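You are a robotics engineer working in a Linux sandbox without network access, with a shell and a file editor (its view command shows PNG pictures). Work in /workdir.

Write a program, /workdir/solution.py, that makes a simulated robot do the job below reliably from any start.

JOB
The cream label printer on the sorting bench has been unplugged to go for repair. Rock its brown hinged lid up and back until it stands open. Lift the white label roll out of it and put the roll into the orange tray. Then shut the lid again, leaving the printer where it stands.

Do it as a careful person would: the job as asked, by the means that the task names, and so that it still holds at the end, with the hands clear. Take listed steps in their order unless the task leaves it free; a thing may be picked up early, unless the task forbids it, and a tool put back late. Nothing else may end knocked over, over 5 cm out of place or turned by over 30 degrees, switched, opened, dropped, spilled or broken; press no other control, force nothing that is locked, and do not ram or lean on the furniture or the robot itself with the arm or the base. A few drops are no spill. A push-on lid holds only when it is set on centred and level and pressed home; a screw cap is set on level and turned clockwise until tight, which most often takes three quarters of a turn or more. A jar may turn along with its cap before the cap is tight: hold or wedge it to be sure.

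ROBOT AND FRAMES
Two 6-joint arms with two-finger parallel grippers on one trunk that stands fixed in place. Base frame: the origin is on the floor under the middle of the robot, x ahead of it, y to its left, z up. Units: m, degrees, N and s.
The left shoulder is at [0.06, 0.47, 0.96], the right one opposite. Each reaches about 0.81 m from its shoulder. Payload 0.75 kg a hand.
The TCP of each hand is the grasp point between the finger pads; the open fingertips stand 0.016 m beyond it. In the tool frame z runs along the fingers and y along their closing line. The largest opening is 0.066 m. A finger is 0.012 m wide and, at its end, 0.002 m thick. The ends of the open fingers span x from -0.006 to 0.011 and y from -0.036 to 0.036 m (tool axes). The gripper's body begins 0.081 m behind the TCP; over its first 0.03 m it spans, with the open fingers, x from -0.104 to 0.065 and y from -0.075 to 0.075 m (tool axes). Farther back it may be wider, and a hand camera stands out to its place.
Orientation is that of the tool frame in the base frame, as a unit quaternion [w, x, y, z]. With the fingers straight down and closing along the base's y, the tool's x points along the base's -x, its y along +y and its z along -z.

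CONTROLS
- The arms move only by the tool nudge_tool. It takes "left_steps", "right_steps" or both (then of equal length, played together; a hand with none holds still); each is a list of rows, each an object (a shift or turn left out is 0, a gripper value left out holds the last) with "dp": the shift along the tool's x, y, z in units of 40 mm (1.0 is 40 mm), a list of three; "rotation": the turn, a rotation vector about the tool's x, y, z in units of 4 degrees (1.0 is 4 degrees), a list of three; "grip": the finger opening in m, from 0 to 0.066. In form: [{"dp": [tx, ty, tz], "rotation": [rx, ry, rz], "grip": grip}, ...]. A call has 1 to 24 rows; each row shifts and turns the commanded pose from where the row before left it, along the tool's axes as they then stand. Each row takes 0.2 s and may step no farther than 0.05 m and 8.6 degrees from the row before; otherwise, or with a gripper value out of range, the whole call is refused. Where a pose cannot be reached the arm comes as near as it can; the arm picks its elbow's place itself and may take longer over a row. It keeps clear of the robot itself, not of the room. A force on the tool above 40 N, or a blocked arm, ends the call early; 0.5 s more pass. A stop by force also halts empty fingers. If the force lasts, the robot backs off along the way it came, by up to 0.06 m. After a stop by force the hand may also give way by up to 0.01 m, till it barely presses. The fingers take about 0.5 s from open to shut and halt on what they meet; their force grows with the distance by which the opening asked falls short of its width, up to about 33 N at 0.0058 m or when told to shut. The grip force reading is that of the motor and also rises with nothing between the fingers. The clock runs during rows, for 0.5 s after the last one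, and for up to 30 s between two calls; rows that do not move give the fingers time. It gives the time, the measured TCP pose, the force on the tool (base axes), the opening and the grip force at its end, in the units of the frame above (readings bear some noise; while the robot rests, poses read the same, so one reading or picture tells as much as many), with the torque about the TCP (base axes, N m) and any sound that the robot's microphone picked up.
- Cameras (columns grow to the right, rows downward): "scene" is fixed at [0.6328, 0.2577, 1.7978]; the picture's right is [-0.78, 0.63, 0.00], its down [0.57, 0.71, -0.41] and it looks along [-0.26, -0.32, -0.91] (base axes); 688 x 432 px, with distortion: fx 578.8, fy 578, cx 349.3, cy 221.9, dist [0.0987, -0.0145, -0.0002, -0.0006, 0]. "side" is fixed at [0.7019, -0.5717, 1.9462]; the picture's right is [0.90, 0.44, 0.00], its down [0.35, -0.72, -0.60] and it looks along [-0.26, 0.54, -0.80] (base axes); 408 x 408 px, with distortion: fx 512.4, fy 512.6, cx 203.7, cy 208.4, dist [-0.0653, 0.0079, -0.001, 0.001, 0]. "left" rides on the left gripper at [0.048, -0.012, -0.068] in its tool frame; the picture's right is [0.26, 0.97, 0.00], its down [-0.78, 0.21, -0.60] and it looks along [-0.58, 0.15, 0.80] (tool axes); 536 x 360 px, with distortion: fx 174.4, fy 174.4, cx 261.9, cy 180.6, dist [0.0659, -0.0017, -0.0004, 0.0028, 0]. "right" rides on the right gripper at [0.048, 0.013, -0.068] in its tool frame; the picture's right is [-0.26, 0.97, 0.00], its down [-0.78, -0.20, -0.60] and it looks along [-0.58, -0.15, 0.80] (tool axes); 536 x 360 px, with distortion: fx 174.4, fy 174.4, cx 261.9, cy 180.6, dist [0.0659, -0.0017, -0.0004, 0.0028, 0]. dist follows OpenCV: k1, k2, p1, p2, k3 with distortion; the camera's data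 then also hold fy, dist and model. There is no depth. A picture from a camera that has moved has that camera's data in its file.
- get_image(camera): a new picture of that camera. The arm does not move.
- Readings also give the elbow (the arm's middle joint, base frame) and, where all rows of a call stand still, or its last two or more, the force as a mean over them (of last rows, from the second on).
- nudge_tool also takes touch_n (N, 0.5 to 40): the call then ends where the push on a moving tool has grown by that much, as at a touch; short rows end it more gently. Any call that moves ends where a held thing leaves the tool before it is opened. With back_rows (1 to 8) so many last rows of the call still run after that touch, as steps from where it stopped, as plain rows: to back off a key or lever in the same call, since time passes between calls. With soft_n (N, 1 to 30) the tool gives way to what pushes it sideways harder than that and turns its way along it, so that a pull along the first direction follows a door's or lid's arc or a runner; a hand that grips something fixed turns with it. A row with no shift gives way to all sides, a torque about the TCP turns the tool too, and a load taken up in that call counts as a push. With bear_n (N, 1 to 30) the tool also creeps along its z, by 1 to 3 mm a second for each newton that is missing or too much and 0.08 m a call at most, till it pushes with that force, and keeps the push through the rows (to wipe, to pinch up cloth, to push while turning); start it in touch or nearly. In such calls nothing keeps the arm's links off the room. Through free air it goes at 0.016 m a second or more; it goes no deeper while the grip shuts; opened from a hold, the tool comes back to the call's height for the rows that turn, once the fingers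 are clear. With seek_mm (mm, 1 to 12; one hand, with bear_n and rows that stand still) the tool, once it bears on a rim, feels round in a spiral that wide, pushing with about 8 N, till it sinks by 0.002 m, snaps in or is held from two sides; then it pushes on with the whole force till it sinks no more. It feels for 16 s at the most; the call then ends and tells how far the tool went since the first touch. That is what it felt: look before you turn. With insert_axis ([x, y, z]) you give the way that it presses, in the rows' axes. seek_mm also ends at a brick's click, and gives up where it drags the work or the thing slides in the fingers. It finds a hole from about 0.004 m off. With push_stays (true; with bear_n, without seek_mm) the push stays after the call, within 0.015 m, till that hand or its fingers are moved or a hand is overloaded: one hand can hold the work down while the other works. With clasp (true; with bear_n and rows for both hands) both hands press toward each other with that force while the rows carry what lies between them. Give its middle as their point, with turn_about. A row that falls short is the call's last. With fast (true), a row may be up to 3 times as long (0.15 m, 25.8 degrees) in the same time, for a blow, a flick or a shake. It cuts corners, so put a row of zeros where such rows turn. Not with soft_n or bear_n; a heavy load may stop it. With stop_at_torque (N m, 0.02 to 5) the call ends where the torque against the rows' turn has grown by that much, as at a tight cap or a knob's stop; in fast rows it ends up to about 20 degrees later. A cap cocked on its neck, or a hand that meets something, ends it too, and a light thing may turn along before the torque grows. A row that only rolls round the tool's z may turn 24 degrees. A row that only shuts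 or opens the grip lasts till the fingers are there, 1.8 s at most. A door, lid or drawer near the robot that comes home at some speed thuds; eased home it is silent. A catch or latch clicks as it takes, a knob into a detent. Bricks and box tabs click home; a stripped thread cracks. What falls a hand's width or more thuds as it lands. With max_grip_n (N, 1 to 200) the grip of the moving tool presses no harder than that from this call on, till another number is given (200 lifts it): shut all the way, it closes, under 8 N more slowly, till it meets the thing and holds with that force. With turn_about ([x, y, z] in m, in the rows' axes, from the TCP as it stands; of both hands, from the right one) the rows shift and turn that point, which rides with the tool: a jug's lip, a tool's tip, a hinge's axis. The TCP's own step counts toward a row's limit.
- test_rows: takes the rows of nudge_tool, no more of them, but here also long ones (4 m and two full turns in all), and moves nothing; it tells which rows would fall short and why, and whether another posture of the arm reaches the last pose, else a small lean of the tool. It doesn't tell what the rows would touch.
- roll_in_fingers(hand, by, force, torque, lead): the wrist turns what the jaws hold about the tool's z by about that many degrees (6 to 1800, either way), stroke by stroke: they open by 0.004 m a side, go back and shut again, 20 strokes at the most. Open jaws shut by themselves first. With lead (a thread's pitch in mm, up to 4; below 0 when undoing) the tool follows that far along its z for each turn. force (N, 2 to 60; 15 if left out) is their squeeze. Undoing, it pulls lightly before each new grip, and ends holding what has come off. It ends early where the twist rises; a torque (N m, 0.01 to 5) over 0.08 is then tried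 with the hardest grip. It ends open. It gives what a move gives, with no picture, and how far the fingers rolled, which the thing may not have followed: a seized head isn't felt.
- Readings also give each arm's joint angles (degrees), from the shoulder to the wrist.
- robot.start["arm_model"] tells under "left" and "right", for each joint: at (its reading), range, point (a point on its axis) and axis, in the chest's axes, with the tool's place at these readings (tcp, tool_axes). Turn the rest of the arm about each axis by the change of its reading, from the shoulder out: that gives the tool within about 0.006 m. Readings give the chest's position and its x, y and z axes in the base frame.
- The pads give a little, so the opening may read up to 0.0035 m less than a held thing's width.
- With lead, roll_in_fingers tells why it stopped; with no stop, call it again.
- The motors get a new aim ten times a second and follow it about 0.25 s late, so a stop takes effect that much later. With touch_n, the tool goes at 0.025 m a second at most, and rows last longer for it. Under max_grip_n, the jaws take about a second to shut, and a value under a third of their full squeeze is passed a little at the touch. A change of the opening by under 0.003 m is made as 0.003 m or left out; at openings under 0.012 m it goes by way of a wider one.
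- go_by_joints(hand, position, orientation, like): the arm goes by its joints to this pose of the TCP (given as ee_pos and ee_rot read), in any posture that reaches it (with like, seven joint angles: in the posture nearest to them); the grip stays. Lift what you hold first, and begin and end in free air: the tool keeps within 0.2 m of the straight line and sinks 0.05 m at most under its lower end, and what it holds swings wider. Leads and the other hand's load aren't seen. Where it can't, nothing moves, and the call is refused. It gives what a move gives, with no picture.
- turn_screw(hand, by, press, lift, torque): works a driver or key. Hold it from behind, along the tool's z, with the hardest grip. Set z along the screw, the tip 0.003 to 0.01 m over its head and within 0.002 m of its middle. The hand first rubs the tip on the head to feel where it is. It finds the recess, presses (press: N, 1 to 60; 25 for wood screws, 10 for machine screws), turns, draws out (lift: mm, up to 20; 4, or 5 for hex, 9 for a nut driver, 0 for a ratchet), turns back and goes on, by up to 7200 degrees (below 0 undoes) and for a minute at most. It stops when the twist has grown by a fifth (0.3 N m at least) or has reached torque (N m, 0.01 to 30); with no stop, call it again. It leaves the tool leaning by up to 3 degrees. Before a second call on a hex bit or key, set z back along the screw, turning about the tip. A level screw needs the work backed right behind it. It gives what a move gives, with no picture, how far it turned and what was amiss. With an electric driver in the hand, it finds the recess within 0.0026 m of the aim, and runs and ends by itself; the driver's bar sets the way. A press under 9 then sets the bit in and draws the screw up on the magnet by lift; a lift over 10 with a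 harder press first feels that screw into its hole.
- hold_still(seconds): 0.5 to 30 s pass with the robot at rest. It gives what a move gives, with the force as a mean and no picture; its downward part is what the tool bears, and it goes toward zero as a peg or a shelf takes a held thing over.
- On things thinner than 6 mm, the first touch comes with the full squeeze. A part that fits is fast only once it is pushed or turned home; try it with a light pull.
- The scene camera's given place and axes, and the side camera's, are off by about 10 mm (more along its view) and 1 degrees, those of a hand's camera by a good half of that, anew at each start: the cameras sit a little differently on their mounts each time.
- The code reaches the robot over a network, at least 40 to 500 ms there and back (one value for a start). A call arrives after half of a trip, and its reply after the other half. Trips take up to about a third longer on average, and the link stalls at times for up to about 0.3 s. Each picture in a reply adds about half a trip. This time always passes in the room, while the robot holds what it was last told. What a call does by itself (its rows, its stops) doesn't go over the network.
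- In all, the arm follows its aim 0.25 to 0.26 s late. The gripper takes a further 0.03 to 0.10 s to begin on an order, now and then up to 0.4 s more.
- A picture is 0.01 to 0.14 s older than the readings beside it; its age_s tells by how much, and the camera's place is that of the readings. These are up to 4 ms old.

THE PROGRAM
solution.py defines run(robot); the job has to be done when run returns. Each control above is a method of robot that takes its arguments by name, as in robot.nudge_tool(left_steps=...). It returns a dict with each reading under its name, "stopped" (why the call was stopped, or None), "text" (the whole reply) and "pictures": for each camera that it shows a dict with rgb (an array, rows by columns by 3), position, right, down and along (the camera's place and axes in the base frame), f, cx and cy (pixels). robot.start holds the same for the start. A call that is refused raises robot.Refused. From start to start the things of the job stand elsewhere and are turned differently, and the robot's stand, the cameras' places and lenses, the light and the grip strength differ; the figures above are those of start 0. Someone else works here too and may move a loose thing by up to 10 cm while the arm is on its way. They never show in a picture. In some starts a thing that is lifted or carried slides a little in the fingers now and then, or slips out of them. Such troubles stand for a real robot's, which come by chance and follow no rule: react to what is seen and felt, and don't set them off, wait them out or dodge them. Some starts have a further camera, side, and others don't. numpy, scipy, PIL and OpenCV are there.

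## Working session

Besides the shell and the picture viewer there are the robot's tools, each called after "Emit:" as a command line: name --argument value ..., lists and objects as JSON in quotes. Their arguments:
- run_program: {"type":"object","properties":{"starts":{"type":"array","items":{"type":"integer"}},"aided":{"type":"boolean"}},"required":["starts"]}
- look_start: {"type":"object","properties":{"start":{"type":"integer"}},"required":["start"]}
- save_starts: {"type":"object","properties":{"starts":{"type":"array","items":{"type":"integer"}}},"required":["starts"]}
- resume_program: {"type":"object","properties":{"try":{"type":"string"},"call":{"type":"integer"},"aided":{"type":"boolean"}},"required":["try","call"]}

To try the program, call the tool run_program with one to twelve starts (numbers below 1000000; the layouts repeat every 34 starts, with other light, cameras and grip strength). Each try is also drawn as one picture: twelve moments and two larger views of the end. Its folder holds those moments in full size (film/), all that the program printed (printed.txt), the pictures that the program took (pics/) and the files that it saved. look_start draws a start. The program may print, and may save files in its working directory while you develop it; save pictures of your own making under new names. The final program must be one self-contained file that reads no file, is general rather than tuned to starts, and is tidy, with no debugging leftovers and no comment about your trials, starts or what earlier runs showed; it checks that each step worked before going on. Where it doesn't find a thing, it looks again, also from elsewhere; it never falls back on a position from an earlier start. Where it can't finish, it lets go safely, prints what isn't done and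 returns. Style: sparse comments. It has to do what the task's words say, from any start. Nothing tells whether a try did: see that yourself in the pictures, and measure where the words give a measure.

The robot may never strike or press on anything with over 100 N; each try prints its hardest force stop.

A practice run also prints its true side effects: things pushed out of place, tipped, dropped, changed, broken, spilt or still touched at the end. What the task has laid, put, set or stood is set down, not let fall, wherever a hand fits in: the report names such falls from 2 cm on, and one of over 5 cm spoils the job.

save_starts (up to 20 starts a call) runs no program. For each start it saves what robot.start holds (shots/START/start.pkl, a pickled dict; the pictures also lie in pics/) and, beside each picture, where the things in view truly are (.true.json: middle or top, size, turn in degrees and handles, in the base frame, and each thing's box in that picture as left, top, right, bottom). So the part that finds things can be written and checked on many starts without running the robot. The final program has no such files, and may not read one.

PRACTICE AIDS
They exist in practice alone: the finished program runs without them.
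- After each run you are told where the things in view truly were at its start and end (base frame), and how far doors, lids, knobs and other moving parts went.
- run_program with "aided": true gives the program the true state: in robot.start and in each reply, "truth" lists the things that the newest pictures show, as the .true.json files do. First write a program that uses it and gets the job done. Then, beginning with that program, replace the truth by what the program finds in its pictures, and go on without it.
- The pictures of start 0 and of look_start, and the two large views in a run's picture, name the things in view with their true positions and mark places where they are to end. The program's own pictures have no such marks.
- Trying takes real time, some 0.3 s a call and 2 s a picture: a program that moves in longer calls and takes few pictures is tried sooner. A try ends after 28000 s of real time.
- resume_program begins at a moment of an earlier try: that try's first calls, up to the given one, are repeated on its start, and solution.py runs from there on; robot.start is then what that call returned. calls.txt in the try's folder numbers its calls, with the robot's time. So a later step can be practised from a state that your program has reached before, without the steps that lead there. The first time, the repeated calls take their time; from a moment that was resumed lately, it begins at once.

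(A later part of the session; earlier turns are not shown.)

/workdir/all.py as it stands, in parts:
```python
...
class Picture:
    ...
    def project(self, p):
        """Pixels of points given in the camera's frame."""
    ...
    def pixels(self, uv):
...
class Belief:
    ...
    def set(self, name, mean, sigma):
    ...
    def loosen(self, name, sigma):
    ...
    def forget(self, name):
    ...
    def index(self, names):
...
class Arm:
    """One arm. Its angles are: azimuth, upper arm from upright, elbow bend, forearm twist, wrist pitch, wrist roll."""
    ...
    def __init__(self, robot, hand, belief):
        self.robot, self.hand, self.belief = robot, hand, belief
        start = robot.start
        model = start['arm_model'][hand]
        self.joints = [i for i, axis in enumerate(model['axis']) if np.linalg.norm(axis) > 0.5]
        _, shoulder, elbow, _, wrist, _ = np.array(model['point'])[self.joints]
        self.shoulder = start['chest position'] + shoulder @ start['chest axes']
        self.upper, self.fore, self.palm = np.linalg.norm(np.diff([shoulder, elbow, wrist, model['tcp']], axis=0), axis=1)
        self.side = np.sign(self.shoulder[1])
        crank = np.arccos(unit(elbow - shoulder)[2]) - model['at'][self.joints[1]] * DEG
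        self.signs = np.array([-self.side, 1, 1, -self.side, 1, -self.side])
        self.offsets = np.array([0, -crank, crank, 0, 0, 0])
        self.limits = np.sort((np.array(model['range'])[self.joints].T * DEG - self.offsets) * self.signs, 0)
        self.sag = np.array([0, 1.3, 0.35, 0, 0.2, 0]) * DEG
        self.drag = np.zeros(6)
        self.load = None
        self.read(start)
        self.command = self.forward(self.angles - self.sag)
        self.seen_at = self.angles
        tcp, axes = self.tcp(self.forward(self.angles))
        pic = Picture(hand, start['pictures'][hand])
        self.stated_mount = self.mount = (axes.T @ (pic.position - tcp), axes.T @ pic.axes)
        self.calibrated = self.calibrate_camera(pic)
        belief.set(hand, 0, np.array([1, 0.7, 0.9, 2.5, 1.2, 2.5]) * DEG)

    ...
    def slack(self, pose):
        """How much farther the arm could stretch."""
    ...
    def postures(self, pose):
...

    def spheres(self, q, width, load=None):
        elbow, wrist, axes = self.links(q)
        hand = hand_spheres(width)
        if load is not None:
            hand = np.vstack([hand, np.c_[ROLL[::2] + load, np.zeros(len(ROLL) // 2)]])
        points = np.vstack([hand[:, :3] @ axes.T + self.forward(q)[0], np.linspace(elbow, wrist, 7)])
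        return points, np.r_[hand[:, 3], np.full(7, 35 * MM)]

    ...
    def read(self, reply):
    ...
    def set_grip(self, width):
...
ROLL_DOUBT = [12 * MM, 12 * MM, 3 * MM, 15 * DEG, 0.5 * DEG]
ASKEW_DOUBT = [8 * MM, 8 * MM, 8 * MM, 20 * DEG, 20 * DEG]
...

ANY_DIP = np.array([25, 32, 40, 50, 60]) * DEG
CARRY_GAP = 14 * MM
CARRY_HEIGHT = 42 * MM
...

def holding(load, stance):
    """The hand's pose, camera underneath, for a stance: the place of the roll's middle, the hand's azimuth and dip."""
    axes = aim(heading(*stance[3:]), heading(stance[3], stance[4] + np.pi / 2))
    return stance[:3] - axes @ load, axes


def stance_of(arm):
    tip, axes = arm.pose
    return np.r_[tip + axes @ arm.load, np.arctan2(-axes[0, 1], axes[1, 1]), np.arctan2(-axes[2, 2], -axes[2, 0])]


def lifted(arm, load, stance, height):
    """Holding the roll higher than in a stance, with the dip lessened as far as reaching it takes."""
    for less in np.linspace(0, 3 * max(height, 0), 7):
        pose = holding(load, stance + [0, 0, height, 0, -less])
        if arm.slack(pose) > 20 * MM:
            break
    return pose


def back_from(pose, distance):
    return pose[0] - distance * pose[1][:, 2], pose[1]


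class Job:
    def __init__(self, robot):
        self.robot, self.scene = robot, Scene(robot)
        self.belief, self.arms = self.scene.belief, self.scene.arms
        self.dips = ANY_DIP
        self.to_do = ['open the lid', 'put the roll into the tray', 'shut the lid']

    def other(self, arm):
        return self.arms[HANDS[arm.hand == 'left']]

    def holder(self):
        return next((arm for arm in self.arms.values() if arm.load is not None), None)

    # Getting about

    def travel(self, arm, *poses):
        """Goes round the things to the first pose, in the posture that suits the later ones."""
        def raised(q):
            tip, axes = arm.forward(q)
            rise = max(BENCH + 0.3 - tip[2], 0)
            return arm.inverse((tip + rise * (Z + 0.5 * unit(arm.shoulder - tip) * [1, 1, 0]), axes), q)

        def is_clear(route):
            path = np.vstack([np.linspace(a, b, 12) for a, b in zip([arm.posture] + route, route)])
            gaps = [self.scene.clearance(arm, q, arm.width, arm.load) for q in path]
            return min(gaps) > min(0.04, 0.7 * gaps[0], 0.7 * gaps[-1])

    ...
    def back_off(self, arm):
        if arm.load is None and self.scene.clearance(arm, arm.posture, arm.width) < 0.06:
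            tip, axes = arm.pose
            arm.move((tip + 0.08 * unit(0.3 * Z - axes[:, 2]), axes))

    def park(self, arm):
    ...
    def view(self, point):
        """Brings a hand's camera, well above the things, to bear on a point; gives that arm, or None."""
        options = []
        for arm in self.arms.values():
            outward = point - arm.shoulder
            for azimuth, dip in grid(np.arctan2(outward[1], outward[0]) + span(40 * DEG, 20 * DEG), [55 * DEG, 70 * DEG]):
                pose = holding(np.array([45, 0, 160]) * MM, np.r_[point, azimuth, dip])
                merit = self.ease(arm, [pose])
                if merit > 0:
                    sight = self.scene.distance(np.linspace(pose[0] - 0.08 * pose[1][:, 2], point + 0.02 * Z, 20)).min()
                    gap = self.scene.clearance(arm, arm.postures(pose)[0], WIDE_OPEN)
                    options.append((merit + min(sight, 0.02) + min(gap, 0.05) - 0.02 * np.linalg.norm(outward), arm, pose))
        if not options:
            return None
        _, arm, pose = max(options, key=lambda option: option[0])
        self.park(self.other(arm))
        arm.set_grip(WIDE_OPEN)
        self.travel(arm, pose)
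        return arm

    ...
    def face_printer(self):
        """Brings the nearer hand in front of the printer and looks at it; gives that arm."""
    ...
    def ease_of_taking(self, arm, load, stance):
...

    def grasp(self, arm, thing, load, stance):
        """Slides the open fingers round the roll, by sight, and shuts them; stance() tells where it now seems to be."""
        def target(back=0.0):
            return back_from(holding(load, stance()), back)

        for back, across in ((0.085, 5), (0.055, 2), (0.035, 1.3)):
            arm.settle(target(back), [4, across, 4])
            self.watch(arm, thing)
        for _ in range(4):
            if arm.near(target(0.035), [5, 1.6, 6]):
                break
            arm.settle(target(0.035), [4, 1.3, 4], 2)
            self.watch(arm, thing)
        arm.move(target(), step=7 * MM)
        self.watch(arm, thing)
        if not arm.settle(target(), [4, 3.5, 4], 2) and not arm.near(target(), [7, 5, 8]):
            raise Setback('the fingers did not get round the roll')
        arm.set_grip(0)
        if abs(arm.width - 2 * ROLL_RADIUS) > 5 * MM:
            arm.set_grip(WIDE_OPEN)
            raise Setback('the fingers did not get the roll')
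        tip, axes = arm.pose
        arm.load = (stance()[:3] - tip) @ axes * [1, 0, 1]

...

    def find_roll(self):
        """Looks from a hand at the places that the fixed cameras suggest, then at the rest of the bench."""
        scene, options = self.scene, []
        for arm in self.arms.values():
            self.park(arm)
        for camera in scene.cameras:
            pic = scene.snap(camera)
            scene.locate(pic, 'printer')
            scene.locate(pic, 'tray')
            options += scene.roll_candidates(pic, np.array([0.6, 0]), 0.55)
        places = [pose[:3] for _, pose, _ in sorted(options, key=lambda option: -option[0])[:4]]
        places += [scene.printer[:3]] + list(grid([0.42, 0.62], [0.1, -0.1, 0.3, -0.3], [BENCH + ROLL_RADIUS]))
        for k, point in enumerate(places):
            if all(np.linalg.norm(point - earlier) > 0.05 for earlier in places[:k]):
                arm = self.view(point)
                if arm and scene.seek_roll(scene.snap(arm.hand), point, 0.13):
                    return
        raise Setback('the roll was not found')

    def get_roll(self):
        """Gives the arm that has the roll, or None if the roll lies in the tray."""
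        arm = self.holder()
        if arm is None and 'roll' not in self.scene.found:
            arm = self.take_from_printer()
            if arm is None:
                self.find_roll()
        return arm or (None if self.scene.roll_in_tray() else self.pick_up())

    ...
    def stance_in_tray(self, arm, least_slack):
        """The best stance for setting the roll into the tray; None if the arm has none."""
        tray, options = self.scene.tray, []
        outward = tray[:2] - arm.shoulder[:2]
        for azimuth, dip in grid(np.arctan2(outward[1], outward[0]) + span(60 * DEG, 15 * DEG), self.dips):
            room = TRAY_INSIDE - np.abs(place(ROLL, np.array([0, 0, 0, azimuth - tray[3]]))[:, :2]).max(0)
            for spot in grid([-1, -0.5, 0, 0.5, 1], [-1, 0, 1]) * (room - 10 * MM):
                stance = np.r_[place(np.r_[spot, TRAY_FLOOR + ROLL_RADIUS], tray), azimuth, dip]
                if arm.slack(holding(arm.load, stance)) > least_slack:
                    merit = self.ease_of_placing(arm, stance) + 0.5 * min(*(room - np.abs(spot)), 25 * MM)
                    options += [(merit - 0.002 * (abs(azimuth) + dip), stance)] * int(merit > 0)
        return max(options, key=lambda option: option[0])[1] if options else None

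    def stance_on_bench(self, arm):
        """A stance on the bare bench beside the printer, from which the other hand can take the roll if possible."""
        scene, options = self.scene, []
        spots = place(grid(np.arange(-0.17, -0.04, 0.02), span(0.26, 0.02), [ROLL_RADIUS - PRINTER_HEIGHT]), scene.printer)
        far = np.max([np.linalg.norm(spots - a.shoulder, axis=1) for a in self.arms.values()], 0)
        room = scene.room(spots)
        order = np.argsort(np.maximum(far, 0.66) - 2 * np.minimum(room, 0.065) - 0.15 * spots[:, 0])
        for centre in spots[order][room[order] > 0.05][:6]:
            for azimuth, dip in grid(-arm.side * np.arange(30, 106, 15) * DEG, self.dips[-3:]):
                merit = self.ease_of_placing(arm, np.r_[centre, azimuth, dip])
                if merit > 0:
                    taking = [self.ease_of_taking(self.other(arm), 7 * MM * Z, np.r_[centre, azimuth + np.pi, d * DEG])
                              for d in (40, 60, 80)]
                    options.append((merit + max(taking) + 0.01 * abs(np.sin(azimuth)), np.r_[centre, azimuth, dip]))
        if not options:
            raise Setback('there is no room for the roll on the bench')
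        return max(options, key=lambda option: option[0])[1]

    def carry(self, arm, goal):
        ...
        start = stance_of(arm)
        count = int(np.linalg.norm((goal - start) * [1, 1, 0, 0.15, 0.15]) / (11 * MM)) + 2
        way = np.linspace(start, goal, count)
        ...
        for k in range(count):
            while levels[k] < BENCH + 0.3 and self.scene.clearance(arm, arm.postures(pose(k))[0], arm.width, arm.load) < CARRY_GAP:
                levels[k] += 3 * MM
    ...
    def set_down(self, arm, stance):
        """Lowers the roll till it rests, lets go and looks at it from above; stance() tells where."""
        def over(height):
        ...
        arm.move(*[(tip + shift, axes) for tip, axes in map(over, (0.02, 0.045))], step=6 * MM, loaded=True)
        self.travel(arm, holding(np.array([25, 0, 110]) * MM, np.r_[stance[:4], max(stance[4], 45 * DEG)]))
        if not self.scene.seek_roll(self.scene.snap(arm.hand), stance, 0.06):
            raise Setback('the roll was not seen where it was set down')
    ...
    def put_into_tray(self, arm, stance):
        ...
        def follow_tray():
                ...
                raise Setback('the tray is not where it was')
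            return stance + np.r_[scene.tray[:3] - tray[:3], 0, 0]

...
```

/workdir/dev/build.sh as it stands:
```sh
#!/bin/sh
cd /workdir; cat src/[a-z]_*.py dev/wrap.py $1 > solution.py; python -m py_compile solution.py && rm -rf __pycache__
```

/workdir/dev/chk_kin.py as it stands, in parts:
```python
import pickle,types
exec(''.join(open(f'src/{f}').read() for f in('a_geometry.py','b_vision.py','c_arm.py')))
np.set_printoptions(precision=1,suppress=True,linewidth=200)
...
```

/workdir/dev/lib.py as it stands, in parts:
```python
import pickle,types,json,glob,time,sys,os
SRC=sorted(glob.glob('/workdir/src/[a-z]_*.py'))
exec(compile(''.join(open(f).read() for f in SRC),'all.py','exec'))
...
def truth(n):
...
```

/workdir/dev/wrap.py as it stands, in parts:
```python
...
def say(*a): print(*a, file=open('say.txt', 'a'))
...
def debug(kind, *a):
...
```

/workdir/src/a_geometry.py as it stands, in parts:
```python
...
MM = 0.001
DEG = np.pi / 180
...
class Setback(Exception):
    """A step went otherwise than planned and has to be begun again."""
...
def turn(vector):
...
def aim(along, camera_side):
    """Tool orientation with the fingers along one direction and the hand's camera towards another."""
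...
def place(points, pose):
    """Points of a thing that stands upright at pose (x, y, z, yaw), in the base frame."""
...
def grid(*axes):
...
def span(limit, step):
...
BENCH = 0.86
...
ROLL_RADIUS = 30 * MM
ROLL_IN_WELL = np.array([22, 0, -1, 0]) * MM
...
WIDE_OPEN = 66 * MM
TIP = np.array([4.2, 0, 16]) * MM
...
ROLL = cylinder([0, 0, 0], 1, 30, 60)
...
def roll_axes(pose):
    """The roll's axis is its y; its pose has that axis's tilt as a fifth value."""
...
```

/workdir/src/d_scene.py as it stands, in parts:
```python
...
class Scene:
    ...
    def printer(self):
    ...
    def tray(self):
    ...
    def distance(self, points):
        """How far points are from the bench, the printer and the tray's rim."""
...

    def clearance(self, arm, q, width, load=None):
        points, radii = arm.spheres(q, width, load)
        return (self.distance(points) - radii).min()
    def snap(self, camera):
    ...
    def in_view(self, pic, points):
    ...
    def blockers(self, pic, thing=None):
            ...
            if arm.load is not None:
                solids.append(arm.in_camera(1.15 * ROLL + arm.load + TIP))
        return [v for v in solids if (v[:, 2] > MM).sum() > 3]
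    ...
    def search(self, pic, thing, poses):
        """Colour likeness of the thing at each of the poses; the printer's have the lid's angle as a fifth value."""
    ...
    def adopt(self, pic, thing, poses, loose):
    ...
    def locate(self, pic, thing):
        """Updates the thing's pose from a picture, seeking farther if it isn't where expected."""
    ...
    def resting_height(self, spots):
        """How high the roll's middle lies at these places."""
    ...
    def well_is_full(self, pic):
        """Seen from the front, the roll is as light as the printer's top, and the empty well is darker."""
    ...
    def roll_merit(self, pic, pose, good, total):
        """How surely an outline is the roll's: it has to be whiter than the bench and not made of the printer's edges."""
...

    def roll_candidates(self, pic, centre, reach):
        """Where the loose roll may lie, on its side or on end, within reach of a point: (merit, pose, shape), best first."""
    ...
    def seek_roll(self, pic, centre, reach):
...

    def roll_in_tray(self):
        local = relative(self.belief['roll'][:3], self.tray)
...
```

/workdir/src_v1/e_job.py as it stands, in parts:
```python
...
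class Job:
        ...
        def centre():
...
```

View /workdir/pics/a.jpg

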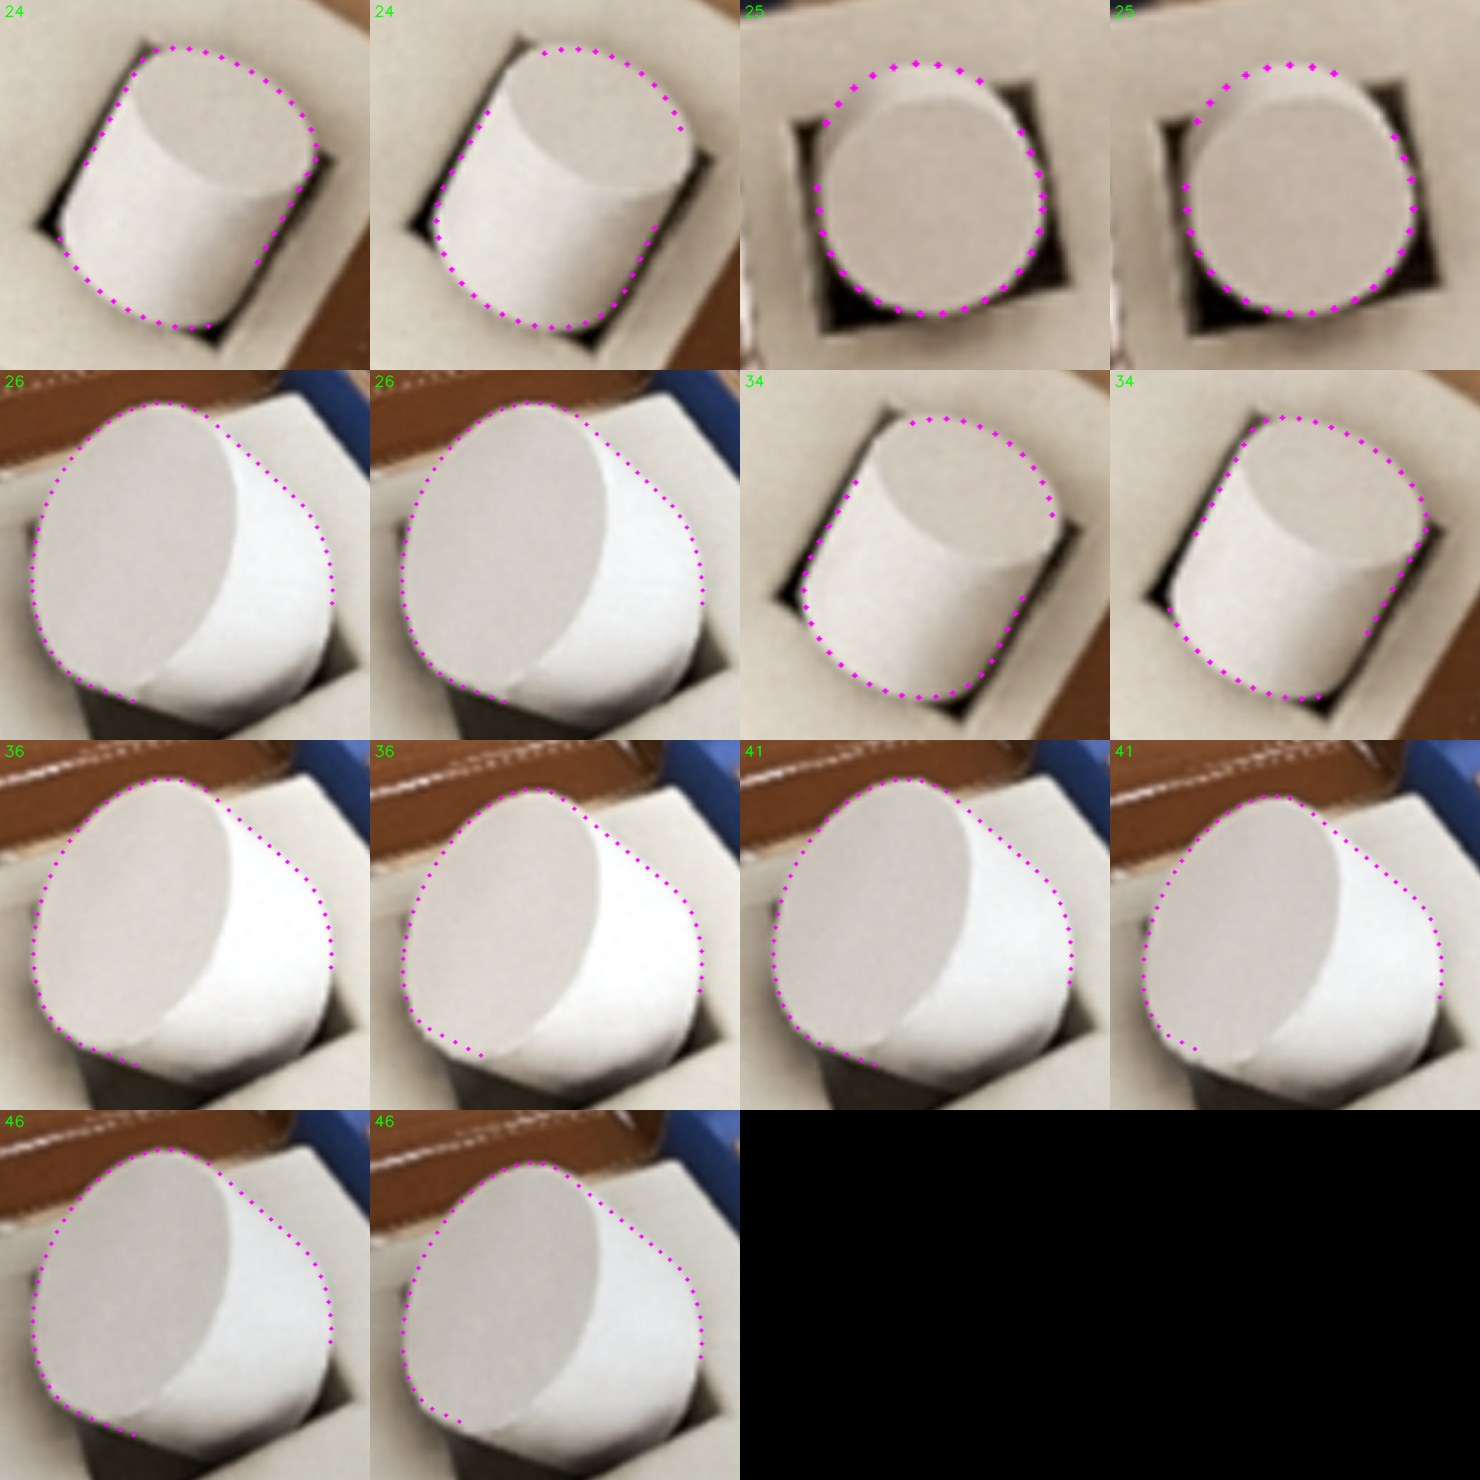

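```bash
cd /workdir && grep -B3 -A8 "INJECT" runs/018_start140/say.txt | cut -c1-200; grep -h -A14 "# pick.*False" runs/017*/say.txt runs/016*/say.txt | grep -E "pick|g3[0-9]" | cut -c1-120 | head -20; grep -h "left the tool" runs/*/say.txt | cut -c1-110
```

```text
# carry [103. 103. 103. 103. 103. 106. 103. 103.  79.  55.  46.  46.  46.  46.  46.] 25.89234854267123 1.8552488219058625 0.052595209277187194
38 nudge r 6 t59.7 [ 547.6  -79.4 1010.1] F [ 0.7  1.8 -9.9] w59.3 g33  
39 nudge r 2 t60.9 [ 547.2  -79.7 1015.5] F [ 4.1  5.2 -7.8] w59.3 g33  
# INJECT 22 of 28
40 nudge r 22 t65.9 [399.3  90.8 966.3] F [ -7.4 -20.7   0.6] w59.3 g33  
41 nudge r 3 t67.1 [385.7 105.8 970.1] F [ -7.1 -20.5   0.2] w66.0 g0  
42 nudge r 3 t68.7 [385.3 107.6 969.6] F [ -6.3 -21.9   0.2] w0.0 g26  
# setback the roll is not in the fingers
43 nudge r 7 t70.8 [ 335.6   80.5 1028.1] F [ 6.7 20.9 -1.2] w0.0 g26  
44 nudge r 3 t72.4 [ 334.6   78.6 1027.3] F [ 4.5 14.  -4.4] w66.0 g0  
45 go_by r 0 t73.7 [ 384.6 -126.3 1087.8] F [ 9.  14.2  3.4] w66.0 g0  
  loca 22 right printer  [537.7 -79.2 949.1  -0.1] lid 92.9 [21.3  0.2 -1.1 -0. ] b96/103 l74/74 t22/24 r16/27 s0 [-144.1  -41.7  122.2]  T:93.6 [545. -80. 951.] tray [397. 153.] roll [402. 150. 894.]
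# pick left -60 60 False
60 nudge l 3 t80.3 [555.3  49.7 901.7] F [-21.5  15.7   0. ] w58.6 g33  
# pick left -90 50 False
62 nudge l 3 t85.3 [514.  137.8 888.9] F [20.2 -8.7  1.2] w58.7 g33  
# pick left -90 40 False
61 nudge l 3 t83.0 [570.8 -19.2 892.4] F [-14.9  12.4   2.9] w57.7 g33  
# pick left -30 40 False
# pick left -30 40 False
# pick left -30 40 False
89 nudge l 3 t109.1 [639.1  43.3 899.3] F [-13.1   9.    2. ] w57.2 g33  
# pick left -90 40 False
# pick left -90 40 False
# pick left -90 40 False
# pick left -90 40 False
# pick left -90 40 False
36 nudge r 17 t58.8 [ 530.9  -88.5 1023.5] F [-2.4 -5.7 -1.7] w0.0 g23 stopped in row 13 (right hand): the hel
40 nudge l 23 t79.9 [ 521.2   24.  1048.8] F [ 5.1 -8.8  3.2] w0.0 g23 stopped in row 1 (left hand): the held 
64 nudge l 24 t97.7 [452.8 130.2 963.1] F [2.3 0.4 1.1] w0.0 g26 stopped in row 14 (left hand): the held thing
70 nudge l 10 t89.5 [514.5  65.3 950.9] F [ 0.2  1.5 -0.2] w0.0 g26 stopped in row 7 (left hand): the held thi
95 nudge l 6 t117.0 [586.3  21.5 943.6] F [ 14.9 -13.1   4.5] w0.0 g26 stopped in row 6 (left hand): the held 
67 nudge l 6 t88.8 [546.6  54.5 943.3] F [ 3.4 -1.9  1.2] w0.0 g26 stopped in row 6 (left hand): the held thin
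```

```bash
cd /workdir && cat > dev/ed.py <<'E'
def sub(f, a, b, n=1):
    s = open(f).read()
    assert s.count(a) == n, (f, a, s.count(a))
    open(f, 'w').write(s.replace(a, b))
def block(f, start, end, new):
    s = open(f).read()
    assert s.count(start) == 1, (start, s.count(start))
    i = s.index(start); j = s.index(end, i + len(start)) if end else len(s)
    open(f, 'w').write(s[:i] + new + s[j:])
A, B, C, D, E = ('/workdir/src/' + n + '.py' for n in ('a_geometry', 'b_vision', 'c_arm', 'd_scene', 'e_job'))
E
python - <<'E'
exec(open('/workdir/dev/ed.py').read())
# ---- arm: the load's shape
sub(C, "        self.load = None\n        self.read(start)", "        self.load, self.load_axes = None, np.eye(3)\n        self.read(start)")
sub(C, '''    def spheres(self, q, width, load=None):''', '''    def held_roll(self, scale=1.0):
        """The roll as it lies in the fingers, from their tips in the tool's axes."""
        return scale * ROLL @ self.load_axes.T + self.load

    def spheres(self, q, width, loaded=False):''')
sub(C, '''        if load is not None:
            hand = np.vstack([hand, np.c_[ROLL[::2] + load, np.zeros(len(ROLL) // 2)]])''', '''        if loaded:
            hand = np.vstack([hand, np.c_[self.held_roll(), np.zeros(len(ROLL))][::2]])''')
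sub(D, '''    def clearance(self, arm, q, width, load=None):
        points, radii = arm.spheres(q, width, load)''', '''    def clearance(self, arm, q, width=None):
        """The gap between the arm and the things: as it is, with what it holds, or empty at a given opening."""
        points, radii = arm.spheres(q, arm.width, arm.load is not None) if width is None else arm.spheres(q, width)''')
sub(D, "1.15 * ROLL + arm.load + TIP", "arm.held_roll(1.15) + TIP")
sub(E, "self.scene.clearance(arm, q, arm.width, arm.load) for q in path", "self.scene.clearance(arm, q) for q in path")
sub(E, "self.scene.clearance(arm, arm.posture, arm.width)", "self.scene.clearance(arm, arm.posture)")
sub(E, "self.scene.clearance(arm, arm.postures(pose(k))[0], arm.width, arm.load)", "self.scene.clearance(arm, arm.postures(pose(k))[0])")

# ---- scene: roll candidates
block(D, "    def roll_candidates(self", "    def roll_in_tray", '''    def roll_guesses(self, pic, centre, reach):
        """First poses for the loose roll within reach of a point: on its side, on end or askew in its well."""
        spots = centre[:2] + grid(span(reach, 0.012), span(reach, 0.012))
        spots = np.c_[spots, self.resting_height(spots)]
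        if pic.camera in self.first_pictures:
            change = cv2.blur(np.linalg.norm(pic.lab - self.first_pictures[pic.camera].lab, axis=-1), (13, 13))
            spots = spots[change[pic.pixels(pic.project(self.in_view(pic, spots)))] > 8]
        for yaws, tilt in ((span(75 * DEG, 25 * DEG), 0), ([0], 90 * DEG)) * (len(spots) > 0):
            poses = np.vstack([np.c_[spots, np.tile([yaw, tilt], (len(spots), 1))] for yaw in yaws])
            scores = self.search(pic, 'roll', poses)
            for _ in range(4 + 2 * len(yaws)):
                score, pose = scores.max(), poses[scores.argmax()]
                scores[(np.linalg.norm(poses[:, :3] - pose[:3], axis=1) < 0.03) & (np.abs(poses[:, 3] - pose[3]) < 30 * DEG)] = 0
                if score > 0.35:
                    yield pose, ROLL_DOUBT
        well = place(ROLL_IN_WELL[:3] + 10 * MM * Z, self.printer)
        if np.abs(well - centre[:3])[:2].max() < reach:
            for angles in np.vstack([grid(range(0, 360, 30), [28]), grid(range(0, 360, 45), [58])]) * DEG:
                yield np.r_[well, angles], ASKEW_DOUBT

    def judge_roll(self, pic, guesses):
        """Fits the roll from (pose, doubt) guesses; gives the likely ones as (merit, pose, doubt), best first."""
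        self.found.discard('roll')
        options = []
        for pose, doubt in guesses:
            self.belief.set('roll', pose, doubt)
            fit = self.fit(pic, 'roll', pose, np.zeros(5))
            if fit:
                _, (_, x, _, support) = fit
                options.append((self.roll_merit(pic, x[:5], *support['roll']), x[:5], doubt))
        return sorted((option for option in options if option[0] > 0.5), key=lambda option: -option[0])

    def roll_options(self, pic, centre, reach):
        debug('state', self, pic, centre, reach)
        return self.judge_roll(pic, self.roll_guesses(pic, centre, reach))

    def adopt_roll(self, pic, options):
        for _, pose, doubt in options:
            self.belief.set('roll', pose, doubt)
            if self.adopt(pic, 'roll', [pose], np.zeros(5)):
                return True
        return False

''')

# ---- job
block(E, "def holding(load, stance):", "def back_from", '''def hand_axes(angles):
    """The hand's orientation, camera underneath, for its azimuth, bank and dip."""
    return turn(angles[0] * Z) @ turn(angles[1] * X) @ turn(angles[2] * Y) @ LEVEL_HAND


def hand_angles(axes):
    return Rotation.from_matrix(axes @ LEVEL_HAND.T).as_euler('ZXY')


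def holding(load, stance):
    """The hand's pose for a stance: the place of the roll's middle, then the hand's azimuth, bank and dip."""
    axes = hand_axes(stance[3:])
    return stance[:3] - axes @ load, axes


def stance_of(arm):
    tip, axes = arm.pose
    return np.r_[tip + axes @ arm.load, hand_angles(axes)]


def resting_dips(arm):
    """The hand's dips at which the roll that it holds lies on its side or stands on end."""
    axis = arm.load_axes[:, 1]
    if abs(axis[1]) > 0.7:
        return np.array([25, 32, 40, 50, 60]) * DEG
    dips = np.arange(20, 116, 5) * DEG
    return dips[np.cos(4 * (dips + np.arctan2(axis[0], axis[2]))) > np.cos(30 * DEG)]


def lifted(arm, load, stance, height):
    """Holding the roll higher than in a stance, with the dip lessened as far as reaching it takes."""
    for less in np.linspace(0, 3 * max(height, 0), 7):
        pose = holding(load, stance + [0, 0, height, 0, 0, -less])
        if arm.slack(pose) > 20 * MM:
            break
    return pose


''')
sub(E, "ANY_DIP = np.array([25, 32, 40, 50, 60]) * DEG\n", "LEVEL_HAND = aim(X, -Z)\n")
sub(E, "        self.dips = ANY_DIP\n        self.to_do", "        self.to_do")
sub(E, "np.r_[point, azimuth, dip])", "np.r_[point, azimuth, 0, dip])")
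block(E, "    def grasp(self", "        for back, across in", '''    def grasp(self, arm, thing, load, roll, axes):
        """Slides the open fingers round the roll, by sight, and shuts them; roll() tells its pose as last seen."""
        planned = roll_axes(roll())[:, 1]

        def target(back=0.0):
            turned = turn(np.cross(planned, roll_axes(roll())[:, 1])) @ axes
            return back_from((roll()[:3] - turned @ load, turned), back)

''')
block(E, "        tip, axes = arm.pose\n        arm.load = (stance()", "    def find_roll", '''        tip, axes = arm.pose
        arm.load, arm.load_axes = (roll()[:3] - tip) @ axes * [1, 0, 1], axes.T @ roll_axes(roll())

    def take_from_printer(self):
        """Gives the arm that has gripped the roll, or None if the roll doesn't lie in its well."""
        scene = self.scene

        def roll():
            well = self.belief['well']
            return np.r_[place(well[:3], scene.printer), scene.printer[3] + well[3], 0]

        self.belief.set('well', ROLL_IN_WELL, [5 * MM, 2.5 * MM, 1.5 * MM, 2 * DEG])
        try:
            arm = self.face_printer()
            if not scene.well_is_full(scene.snap(arm.hand)):
                return None
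            for short, dip in ((9, 37), (12, 34), (15, 31)):
                load = np.array([8, 0, short]) * MM
                pose = holding(load, np.r_[roll(), dip * DEG])
                if arm.slack(pose) > 18 * MM:
                    break
            self.grasp(arm, 'printer', load, roll, pose[1])
        finally:
            self.belief.forget('well')
        return arm

    def grips(self):
        """Ways to grip the loose roll, by its ends or across, as (merit, load, stance)."""
        roll = self.belief['roll']
        frame = roll_axes(roll)
        axis = frame[:, 1]
        across = [frame @ turn(angle * DEG * Y) @ X for angle in range(0, 360, 15 if abs(axis[2]) > 0.1 else 180)]
        for k, closing in enumerate([axis, -axis] + across):
            by_ends, bank = k < 2, np.arcsin(closing[2])
            for dip, rise in grid(range(30, 121, 10), [0, 12])[:20 * (abs(bank) < 45 * DEG)]:
                angles = np.array([np.arctan2(-closing[0], closing[1]), bank, dip * DEG])
                up = Z - axis[2] * axis if by_ends else np.tanh(3 * axis[2]) * axis
                load = ((7 if by_ends else -7) * Z - rise * up @ hand_axes(angles)) * MM
                yield 0.03 * by_ends - 0.0002 * abs(dip - 50) - 0.0006 * rise - 0.01 * abs(bank), load, np.r_[roll[:3], angles]

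    def pick_up(self):
        """Grips the roll wherever it lies; gives the arm that has it."""
        scene, options = self.scene, []
        for arm in self.arms.values():
            far = max(np.linalg.norm(scene.tray[:3] - arm.shoulder) - 0.72, 0)
            for merit, load, stance in self.grips():
                ease = self.ease_of_taking(arm, load, stance)
                options += [(ease + merit - 0.1 * far, arm, load, holding(load, stance))] * int(ease > 0)
        try:
            if not options:
                raise Setback('the roll lies where no hand can take it')
            _, arm, load, pose = max(options, key=lambda option: option[0])
            debug('pick', arm.hand, len(options), load * 1e3, hand_angles(pose[1]) / DEG, 'gap %.1f' % (1e3 * scene.clearance(arm, arm.postures(pose)[0], WIDE_OPEN)))
            self.park(self.other(arm))
            arm.set_grip(WIDE_OPEN)
            self.travel(arm, back_from(pose, 0.12), pose)
            self.belief.loosen('roll', [5 * MM, 5 * MM, 0, 10 * DEG, 0])
            self.grasp(arm, 'roll', load, lambda: self.belief['roll'], pose[1])
        finally:
            scene.found.discard('roll')
        return arm

''')
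sub(E, "self.dips):", "resting_dips(arm)):")
sub(E, "self.dips[-3:]):", "resting_dips(arm)[-3:]):")
sub(E, "tray), azimuth, dip]", "tray), azimuth, 0, dip]")
sub(E, "np.r_[centre, azimuth, dip]", "np.r_[centre, azimuth, 0, dip]", 2)
sub(E, "np.r_[centre, azimuth + np.pi, d * DEG]", "np.r_[centre, azimuth + np.pi, 0, d * DEG]")
sub(E, "[1, 1, 0, 0.15, 0.15]", "[1, 1, 0, 0.15, 0.15, 0.15]")
sub(E, "np.r_[stance[:4], max(stance[4], 45 * DEG)]", "np.r_[stance[:5], max(stance[5], 45 * DEG)]")
sub(E, "np.r_[scene.tray[:3] - tray[:3], 0, 0]", "np.r_[scene.tray[:3] - tray[:3], 0, 0, 0]")
sub(E, '''"""Lowers the roll till it rests, lets go and looks at it from above; stance() tells where."""''', '''"""Lowers the roll till it rests, lets go and looks at it from above."""''')
sub(E, '''        if not self.scene.seek_roll(self.scene.snap(arm.hand), stance, 0.06):''', '''        pic = self.scene.snap(arm.hand)
        if not self.scene.adopt_roll(pic, self.scene.roll_options(pic, stance, 0.06)):''')
E
grep -n "seek_roll\|roll_candidates" src/*.py
```

```text
src/e_job.py:357:            options += scene.roll_candidates(pic, np.array([0.6, 0]), 0.55)
src/e_job.py:363:                if arm and scene.seek_roll(scene.snap(arm.hand), point, 0.13):
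```

```bash
cd /workdir && python - <<'E'
exec(open('/workdir/dev/ed.py').read())
block(E, "    def find_roll(self):", "    def get_roll", '''    def seek_roll(self, point):
        """Looks for the roll near a point; it has to be seen in the same place from two sides."""
        scene, arm = self.scene, self.view(point)
        options = arm and scene.roll_options(scene.snap(arm.hand), point, 0.13)
        arm = options and self.view(options[0][1][:3])
        if not arm:
            return False
        pic = scene.snap(arm.hand)
        return scene.adopt_roll(pic, scene.judge_roll(pic, [option[1:] for option in options[:8]]))

    def find_roll(self):
        """Looks from a hand at the places that the fixed cameras suggest, then at the rest of the bench."""
        scene, options = self.scene, []
        for arm in self.arms.values():
            self.park(arm)
        for camera in scene.cameras:
            pic = scene.snap(camera)
            scene.locate(pic, 'printer')
            scene.locate(pic, 'tray')
            options += scene.roll_options(pic, np.array([0.6, 0, BENCH]), 0.55)
        places = [pose[:3] for _, pose, _ in sorted(options, key=lambda option: -option[0])]
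        places += [scene.printer[:3]] + list(grid([0.42, 0.62], [0.1, -0.1, 0.3, -0.3], [BENCH + ROLL_RADIUS]))
        for k, point in enumerate(places):
            if all(np.linalg.norm(point - earlier) > 0.05 for earlier in places[:k]) and self.seek_roll(point):
                return
        raise Setback('the roll was not found')

''')
sub(E, '''"""Brings a hand's camera, well above the things, to bear on a point; gives that arm, or None."""''', '''"""Brings a hand's camera to bear on a point from a new place well above the things; gives that arm, or None."""''')
sub(E, '''                if merit > 0:
                    sight = self.scene.distance(np.linspace(pose[0] - 0.08 * pose[1][:, 2], point + 0.02 * Z, 20)).min()''', '''                eye = back_from(pose, 0.08)[0]
                if merit > 0 and np.linalg.norm(eye - back_from(arm.pose, 0.08)[0]) > 0.05:
                    sight = self.scene.distance(np.linspace(eye, point + 0.02 * Z, 20)).min()''')
sub(D, '''            if fit:
                _, (_, x, _, support) = fit
                options.append((self.roll_merit(pic, x[:5], *support['roll']), x[:5], doubt))''', '''            if fit:
                _, (_, x, _, support) = fit
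                if np.linalg.norm(x[:3] - pose[:3]) < 0.025:
                    options.append((self.roll_merit(pic, x[:5], *support['roll']), x[:5], doubt))''')
E
cat > dev/t_pick.py <<'E'
exec(open('/workdir/dev/lib.py').read())
def debug(kind, *a):
    if kind == 'pick': print('   ', *a, end=' ')
class Stop(Exception): pass
for n in map(int, sys.argv[1].split(',')):
    J = Job(load(n)); S = J.scene; p, t = truth(n)
    S.belief.set('printer', p, [1e-3] * 4); S.belief.set('tray', t, [1e-3] * 4); S.belief.set('lid', 95 * DEG, [0.01]); S.found = {'printer', 'tray'}
    def stop(*a): raise Stop
    J.park = stop
    print(n, p[:2] * 1e3)
    for name, r in dict(left49=[20, 0, 11, 7, 49], right49=[20, 0, 11, 180, 49], left25=[22, 0, 8, 0, 25], front45=[22, 0, 12, 90, 45], rear45=[22, 0, 12, -90, 45], end=[22, 0, -1, 0, 90], alongx=[22, 0, -1, 90, 0], diag=[22, 0, 20, 45, 10], seated=[22, 0, -1, 0, 0]).items():
        S.belief.set('roll', np.r_[p[:3] + np.array(r[:3]) * MM, np.array(r[3:]) * DEG], ROLL_DOUBT)
        t0 = time.time(); print('  %8s' % name, end='')
        try: J.pick_up()
        except Stop: pass
        except Setback as e: print('   ', e, end=' ')
        print('%.1fs' % (time.time() - t0))
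E
python dev/t_pick.py 26,0,21,7
```

```text
26 [545.  20.]
    left49    left 1 [ 4. -0.  4.] [-71.6  -9.8  30. ] gap 4.3 0.4s
   right49    left 3 [11.7  0.  -7. ] [-78.6   9.8  40. ] gap 5.9 0.3s
    left25    right 5 [ 8.3  0.  14. ] [ 0. 25. 40.] gap 4.0 0.3s
   front45    left 9 [ 3.  -0.   4.3] [-0.  0. 30.] gap 7.9 0.5s
    rear45    left 6 [11.6 -0.  -7.8] [-10.7 -10.5  40. ] gap 5.8 0.2s
       end    left 14 [ 9.1 -0.   0.7] [-60.   0.  40.] gap 2.7 0.2s
    alongx    the roll lies where no hand can take it 0.0s
      diag    right 22 [0. 0. 7.] [45. 10. 40.] gap 14.7 0.3s
    seated    left 3 [10.4  0.  13. ] [-0.  0. 30.] gap 8.1 0.0s
0 [545. -80.]
    left49    right 2 [11. -0. -3.] [85.6 -9.8 60. ] gap 3.9 0.3s
   right49    the roll lies where no hand can take it 0.5s
    left25    right 9 [ 7.   0.  15.3] [-0. 25. 50.] gap 5.3 0.2s
   front45    right 18 [-1.  -0.   4.6] [-0.  0. 50.] gap 11.7 0.6s
    rear45    right 13 [-0. -0. -7.] [-0.  0. 50.] gap 3.5 0.3s
       end    right 19 [ 7.7 -0.   2.1] [15.  0. 50.] gap 2.4 0.3s
    alongx    the roll lies where no hand can take it 0.1s
      diag    right 13 [0. 0. 7.] [45. 10. 50.] gap 16.2 0.3s
    seated    right 7 [ 7.7  0.  16.2] [-0.  0. 50.] gap 13.2 0.1s
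21 [ 595. -130.]
    left49    right 1 [-11.  -0.  -3.] [-94.4   9.8 120. ] gap 2.9 0.3s
   right49    the roll lies where no hand can take it 0.4s
    left25    right 7 [ 7.   0.  15.3] [-0. 25. 50.] gap 5.3 0.2s
   front45    right 19 [-1.  -0.   4.6] [-0.  0. 50.] gap 11.7 0.5s
    rear45    right 12 [11.6 -0.  -8. ] [-0.  0. 40.] gap 12.0 0.2s
       end    right 20 [ 7.7 -0.   2.1] [15.  0. 50.] gap 2.4 0.3s
    alongx    the roll lies where no hand can take it 0.0s
      diag    right 10 [0. 0. 7.] [45. 10. 50.] gap 16.2 0.2s
    seated    right 7 [ 7.7  0.  16.2] [-0.  0. 50.] gap 13.2 0.0s
7 [545. -30.]
    left49    left 1 [ 4. -0.  4.] [-71.6  -9.8  30. ] gap 4.3 0.4s
   right49    left 2 [11.6  0.  -9. ] [-78.6   9.8  30. ] gap 6.2 0.4s
    left25    right 7 [ 7.   0.  15.3] [-0. 25. 50.] gap 5.3 0.2s
   front45    right 10 [ 1.  -0.   4.6] [-0.  0. 40.] gap 12.0 0.5s
    rear45    right 7 [11.6 -0.  -7.8] [10.7 10.5 40. ] gap 5.8 0.3s
       end    left 15 [ 9.1 -0.   0.7] [-45.  -0.  40.] gap 2.7 0.3s
    alongx    the roll lies where no hand can take it 0.0s
      diag    right 17 [0. 0. 7.] [45. 10. 50.] gap 16.2 0.2s
    seated    right 3 [ 9.2  0.  14.7] [-0.  0. 40.] gap 11.7 0.0s
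```

```bash
cd /workdir && python - <<'E'
exec(open('/workdir/dev/ed.py').read())
sub(E, "range(0, 360, 15 if abs(axis[2]) > 0.1 else 180)", "range(0, 360, 10 if abs(axis[2]) > 0.1 else 180)")
sub(E, "grid(range(30, 121, 10), [0, 12])[:20 * (abs(bank) < 45 * DEG)]", "grid(range(20, 121, 10), [0, 10, 18])[:33 * (abs(bank) < 45 * DEG)]")
E
python dev/t_pick.py 26,0,21,7,2,8
```

```text
26 [545.  20.]
    left49    left 24 [ 4.8 -0.   1.5] [-75.4  -6.5  20. ] gap 6.2 1.2s
   right49    left 21 [17.6 -0.  -6.8] [-74.6  13.   40. ] gap 8.5 1.0s
    left25    right 9 [12.5 -0.  17.5] [ 0. 25. 40.] gap 8.9 0.8s
   front45    left 36 [ 4.5 -0.   9.9] [-0.  0. 30.] gap 13.5 1.4s
    rear45    left 23 [ 9.7 -0.  -7.8] [-7.1 -7.1 40. ] gap 6.4 0.7s
       end    left 28 [13.7 -0.   4.5] [-20.   0.  40.] gap 8.7 0.7s
    alongx    the roll lies where no hand can take it 0.1s
      diag    right 33 [0. 0. 7.] [45. 10. 40.] gap 14.7 0.5s
    seated    left 6 [15.6  0.  16. ] [-0.  0. 30.] gap 13.1 0.1s
0 [545. -80.]
    left49    right 35 [17.3 -0.  -3.7] [ 81.6 -13.   50. ] gap 8.3 0.9s
   right49    right 19 [6.9 0.  9.2] [66.5 19.1 30. ] gap 4.8 1.4s
    left25    right 16 [10.5 -0.  19.5] [-0. 25. 50.] gap 10.2 0.6s
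   front45    right 70 [-1.5 -0.  10.4] [-0.  0. 50.] gap 15.9 1.4s
    rear45    right 36 [17.4 -0.  -8.5] [-0.  0. 40.] gap 16.1 0.7s
       end    right 34 [11.5 -0.   6.7] [20.  0. 50.] gap 8.4 0.8s
    alongx    the roll lies where no hand can take it 0.1s
      diag    right 26 [0. 0. 7.] [45. 10. 50.] gap 16.2 0.7s
    seated    right 12 [11.6  0.  20.8] [-0.  0. 50.] gap 19.2 0.1s
21 [ 595. -130.]
    left49    right 24 [17.6 -0.  -6.8] [ 81.6 -13.   40. ] gap 7.8 0.8s
   right49    right 14 [6.9 0.  9.2] [66.5 19.1 30. ] gap 4.8 1.3s
    left25    right 13 [10.5 -0.  19.5] [-0. 25. 50.] gap 10.2 0.6s
   front45    right 68 [-1.5 -0.  10.4] [-0.  0. 50.] gap 15.9 1.5s
    rear45    right 34 [17.4 -0.  -8.5] [-0.  0. 40.] gap 16.1 0.7s
       end    right 31 [11.5 -0.   6.7] [20.  0. 50.] gap 8.4 0.8s
    alongx    the roll lies where no hand can take it 0.1s
      diag    right 15 [0. 0. 7.] [45. 10. 50.] gap 16.2 0.5s
    seated    right 12 [11.6  0.  20.8] [-0.  0. 50.] gap 19.2 0.1s
7 [545. -30.]
    left49    left 30 [ 4.8 -0.   1.5] [-75.4  -6.5  20. ] gap 6.2 1.2s
   right49    left 13 [ 9.7 -0.  -8.6] [-74.6  13.   30. ] gap 3.1 1.3s
    left25    right 13 [10.5 -0.  19.5] [-0. 25. 50.] gap 10.2 0.8s
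   front45    right 39 [ 1.5 -0.  10.4] [-0.  0. 40.] gap 16.1 1.5s
    rear45    right 25 [17.4  0.  -8.4] [ 7.1  7.1 40. ] gap 11.9 0.7s
       end    left 26 [13.7 -0.   4.5] [-40.   0.  40.] gap 8.7 0.8s
    alongx    the roll lies where no hand can take it 0.1s
      diag    right 31 [0. 0. 7.] [45. 10. 50.] gap 16.2 0.6s
    seated    right 5 [13.8  0.  18.6] [-0.  0. 40.] gap 17.7 0.1s
2 [595. -30.]
    left49    right 11 [17.5 -0.  -9.1] [ 73.5 -19.1  30. ] gap 5.6 0.7s
   right49    right 6 [9.6 0.  7.8] [66.5 19.1 20. ] gap 5.4 0.9s
    left25    right 7 [12.5 -0.  17.5] [ 0. 25. 40.] gap 8.9 0.5s
   front45    right 12 [4.7 0.  9.9] [ 7.1 -7.1 30. ] gap 11.8 0.9s
    rear45    right 6 [ 9.7  0.  -7.5] [14.4 14.  40. ] gap 2.5 0.6s
       end    right 10 [13.7 -0.   4.5] [40.  0. 40.] gap 8.7 0.6s
    alongx    the roll lies where no hand can take it 0.1s
      diag    right 15 [0. 0. 7.] [45. 10. 40.] gap 14.7 0.4s
    seated    right 2 [15.6  0.  16. ] [-0.  0. 30.] gap 13.1 0.1s
8 [ 595. -130.]
    left49    right 24 [17.6 -0.  -6.8] [ 81.6 -13.   40. ] gap 7.8 0.9s
   right49    right 14 [6.9 0.  9.2] [66.5 19.1 30. ] gap 4.8 1.3s
    left25    right 13 [10.5 -0.  19.5] [-0. 25. 50.] gap 10.2 0.7s
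   front45    right 68 [-1.5 -0.  10.4] [-0.  0. 50.] gap 15.9 1.6s
    rear45    right 34 [17.4 -0.  -8.5] [-0.  0. 40.] gap 16.1 0.7s
       end    right 31 [11.5 -0.   6.7] [30.  0. 50.] gap 8.4 0.8s
    alongx    the roll lies where no hand can take it 0.1s
      diag    right 15 [0. 0. 7.] [45. 10. 50.] gap 16.2 0.5s
    seated    right 12 [11.6  0.  20.8] [-0.  0. 50.] gap 19.2 0.1s
```

```bash
cd /workdir && python - <<'E'
exec(open('/workdir/dev/ed.py').read())
sub(E, "- 0.0006 * rise - ", "- 0.00004 * rise ** 2 - ")
E
cat > dev/inject2.py <<'E'

# ======== development: let the roll go in the first rows of the level carry
INJ = dict(n=None)
_send = Arm.send
def send(self, targets, grip=None):
    if INJ['n'] is None:
        INJ['n'] = 1 + int(np.asarray(self.robot.start['pictures']['scene']['rgb']).sum()) % 2
    if self.load is not None and grip is None and INJ['n'] >= 0 and len(targets) > 13:
        n = INJ['n']; INJ['n'] = -1
        t = list(targets[:n + 2]) + [targets[min(n + 1, len(targets) - 1)]] * 3
        say('# INJECT', n, 'of', len(targets))
        if n: _send(self, t[:n])
        _send(self, t[n:n + 3], 0.066)
        _send(self, t[-3:], 0.0)
        return False
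    return _send(self, targets, grip)
Arm.send = send
E
sh dev/build.sh dev/inject2.py; python dev/t_carry.py 0,2,7 2>&1 | tail
```

```text
Traceback (most recent call last):
  File "/workdir/dev/t_carry.py", line 7, in <module>
    for n in map(int,sys.argv[1:]) if sys.argv[1:] else range(34):
             ^^^^^^^^^^^^^^^^^^^^^^^^^^^^^^^^^^^^^^^^^^^^^^^^^^^^
ValueError: invalid literal for int() with base 10: '0,2,7'
```

```bash
cd /workdir && cat dev/t_carry.py
```

```text
exec(open('/workdir/dev/lib.py').read())
def debug(kind,*a):
    if kind in('carry',): print('  ',kind,np.round(a[0]).astype(int),'lee %.0f jump %.0f slack %.0f'%(a[1],a[2],a[3]*1e3))
J=Job(load(0)); S=J.scene
for a in S.arms.values(): a.move=lambda *p,**k:True; a.settle=lambda *p,**k:True
J.travel=lambda *a: print('   TRAVEL')
for n in map(int,sys.argv[1:]) if sys.argv[1:] else range(34):
    S.first_pictures={c:Picture(c,load(n).start['pictures'][c]) for c in ('scene',)}
    p,t=truth(n); S.belief.set('printer',p,[1e-3]*4); S.belief.set('tray',t,[1e-3]*4); S.belief.set('lid',LID_OPEN,[1e-3])
    arm=min(S.arms.values(),key=lambda a:np.linalg.norm(a.shoulder-p[:3]))
    for short,dip in ((9,37*DEG),(12,34*DEG),(15,31*DEG)):
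        ld=np.array([8,0,short])*MM; st=np.r_[place(ROLL_IN_WELL[:3],p),0,dip]
        if arm.slack(holding(ld,st))>18*MM: break
    arm.angles=arm.postures(holding(ld,st))[0]; arm.load=ld; arm.width=0.059
    t0=time.time(); g=J.stance_in_tray(arm,20*MM); t1=time.time()
    if g is None: g=J.stance_on_bench(arm); print(n,arm.hand,'BENCH',g[:3]*1e3,g[3:]/DEG,time.time()-t1)
    else: print(n,arm.hand,relative(g[:3],t)[:2]*1e3,g[3:]/DEG,'slack %.0f gap %.0f t %.1f'%(arm.slack(holding(ld,g))*1e3,S.clearance(arm,arm.postures(holding(ld,g))[0],WIDE_OPEN)*1e3,t1-t0))
    J.carry(arm,g); arm.load=None
```

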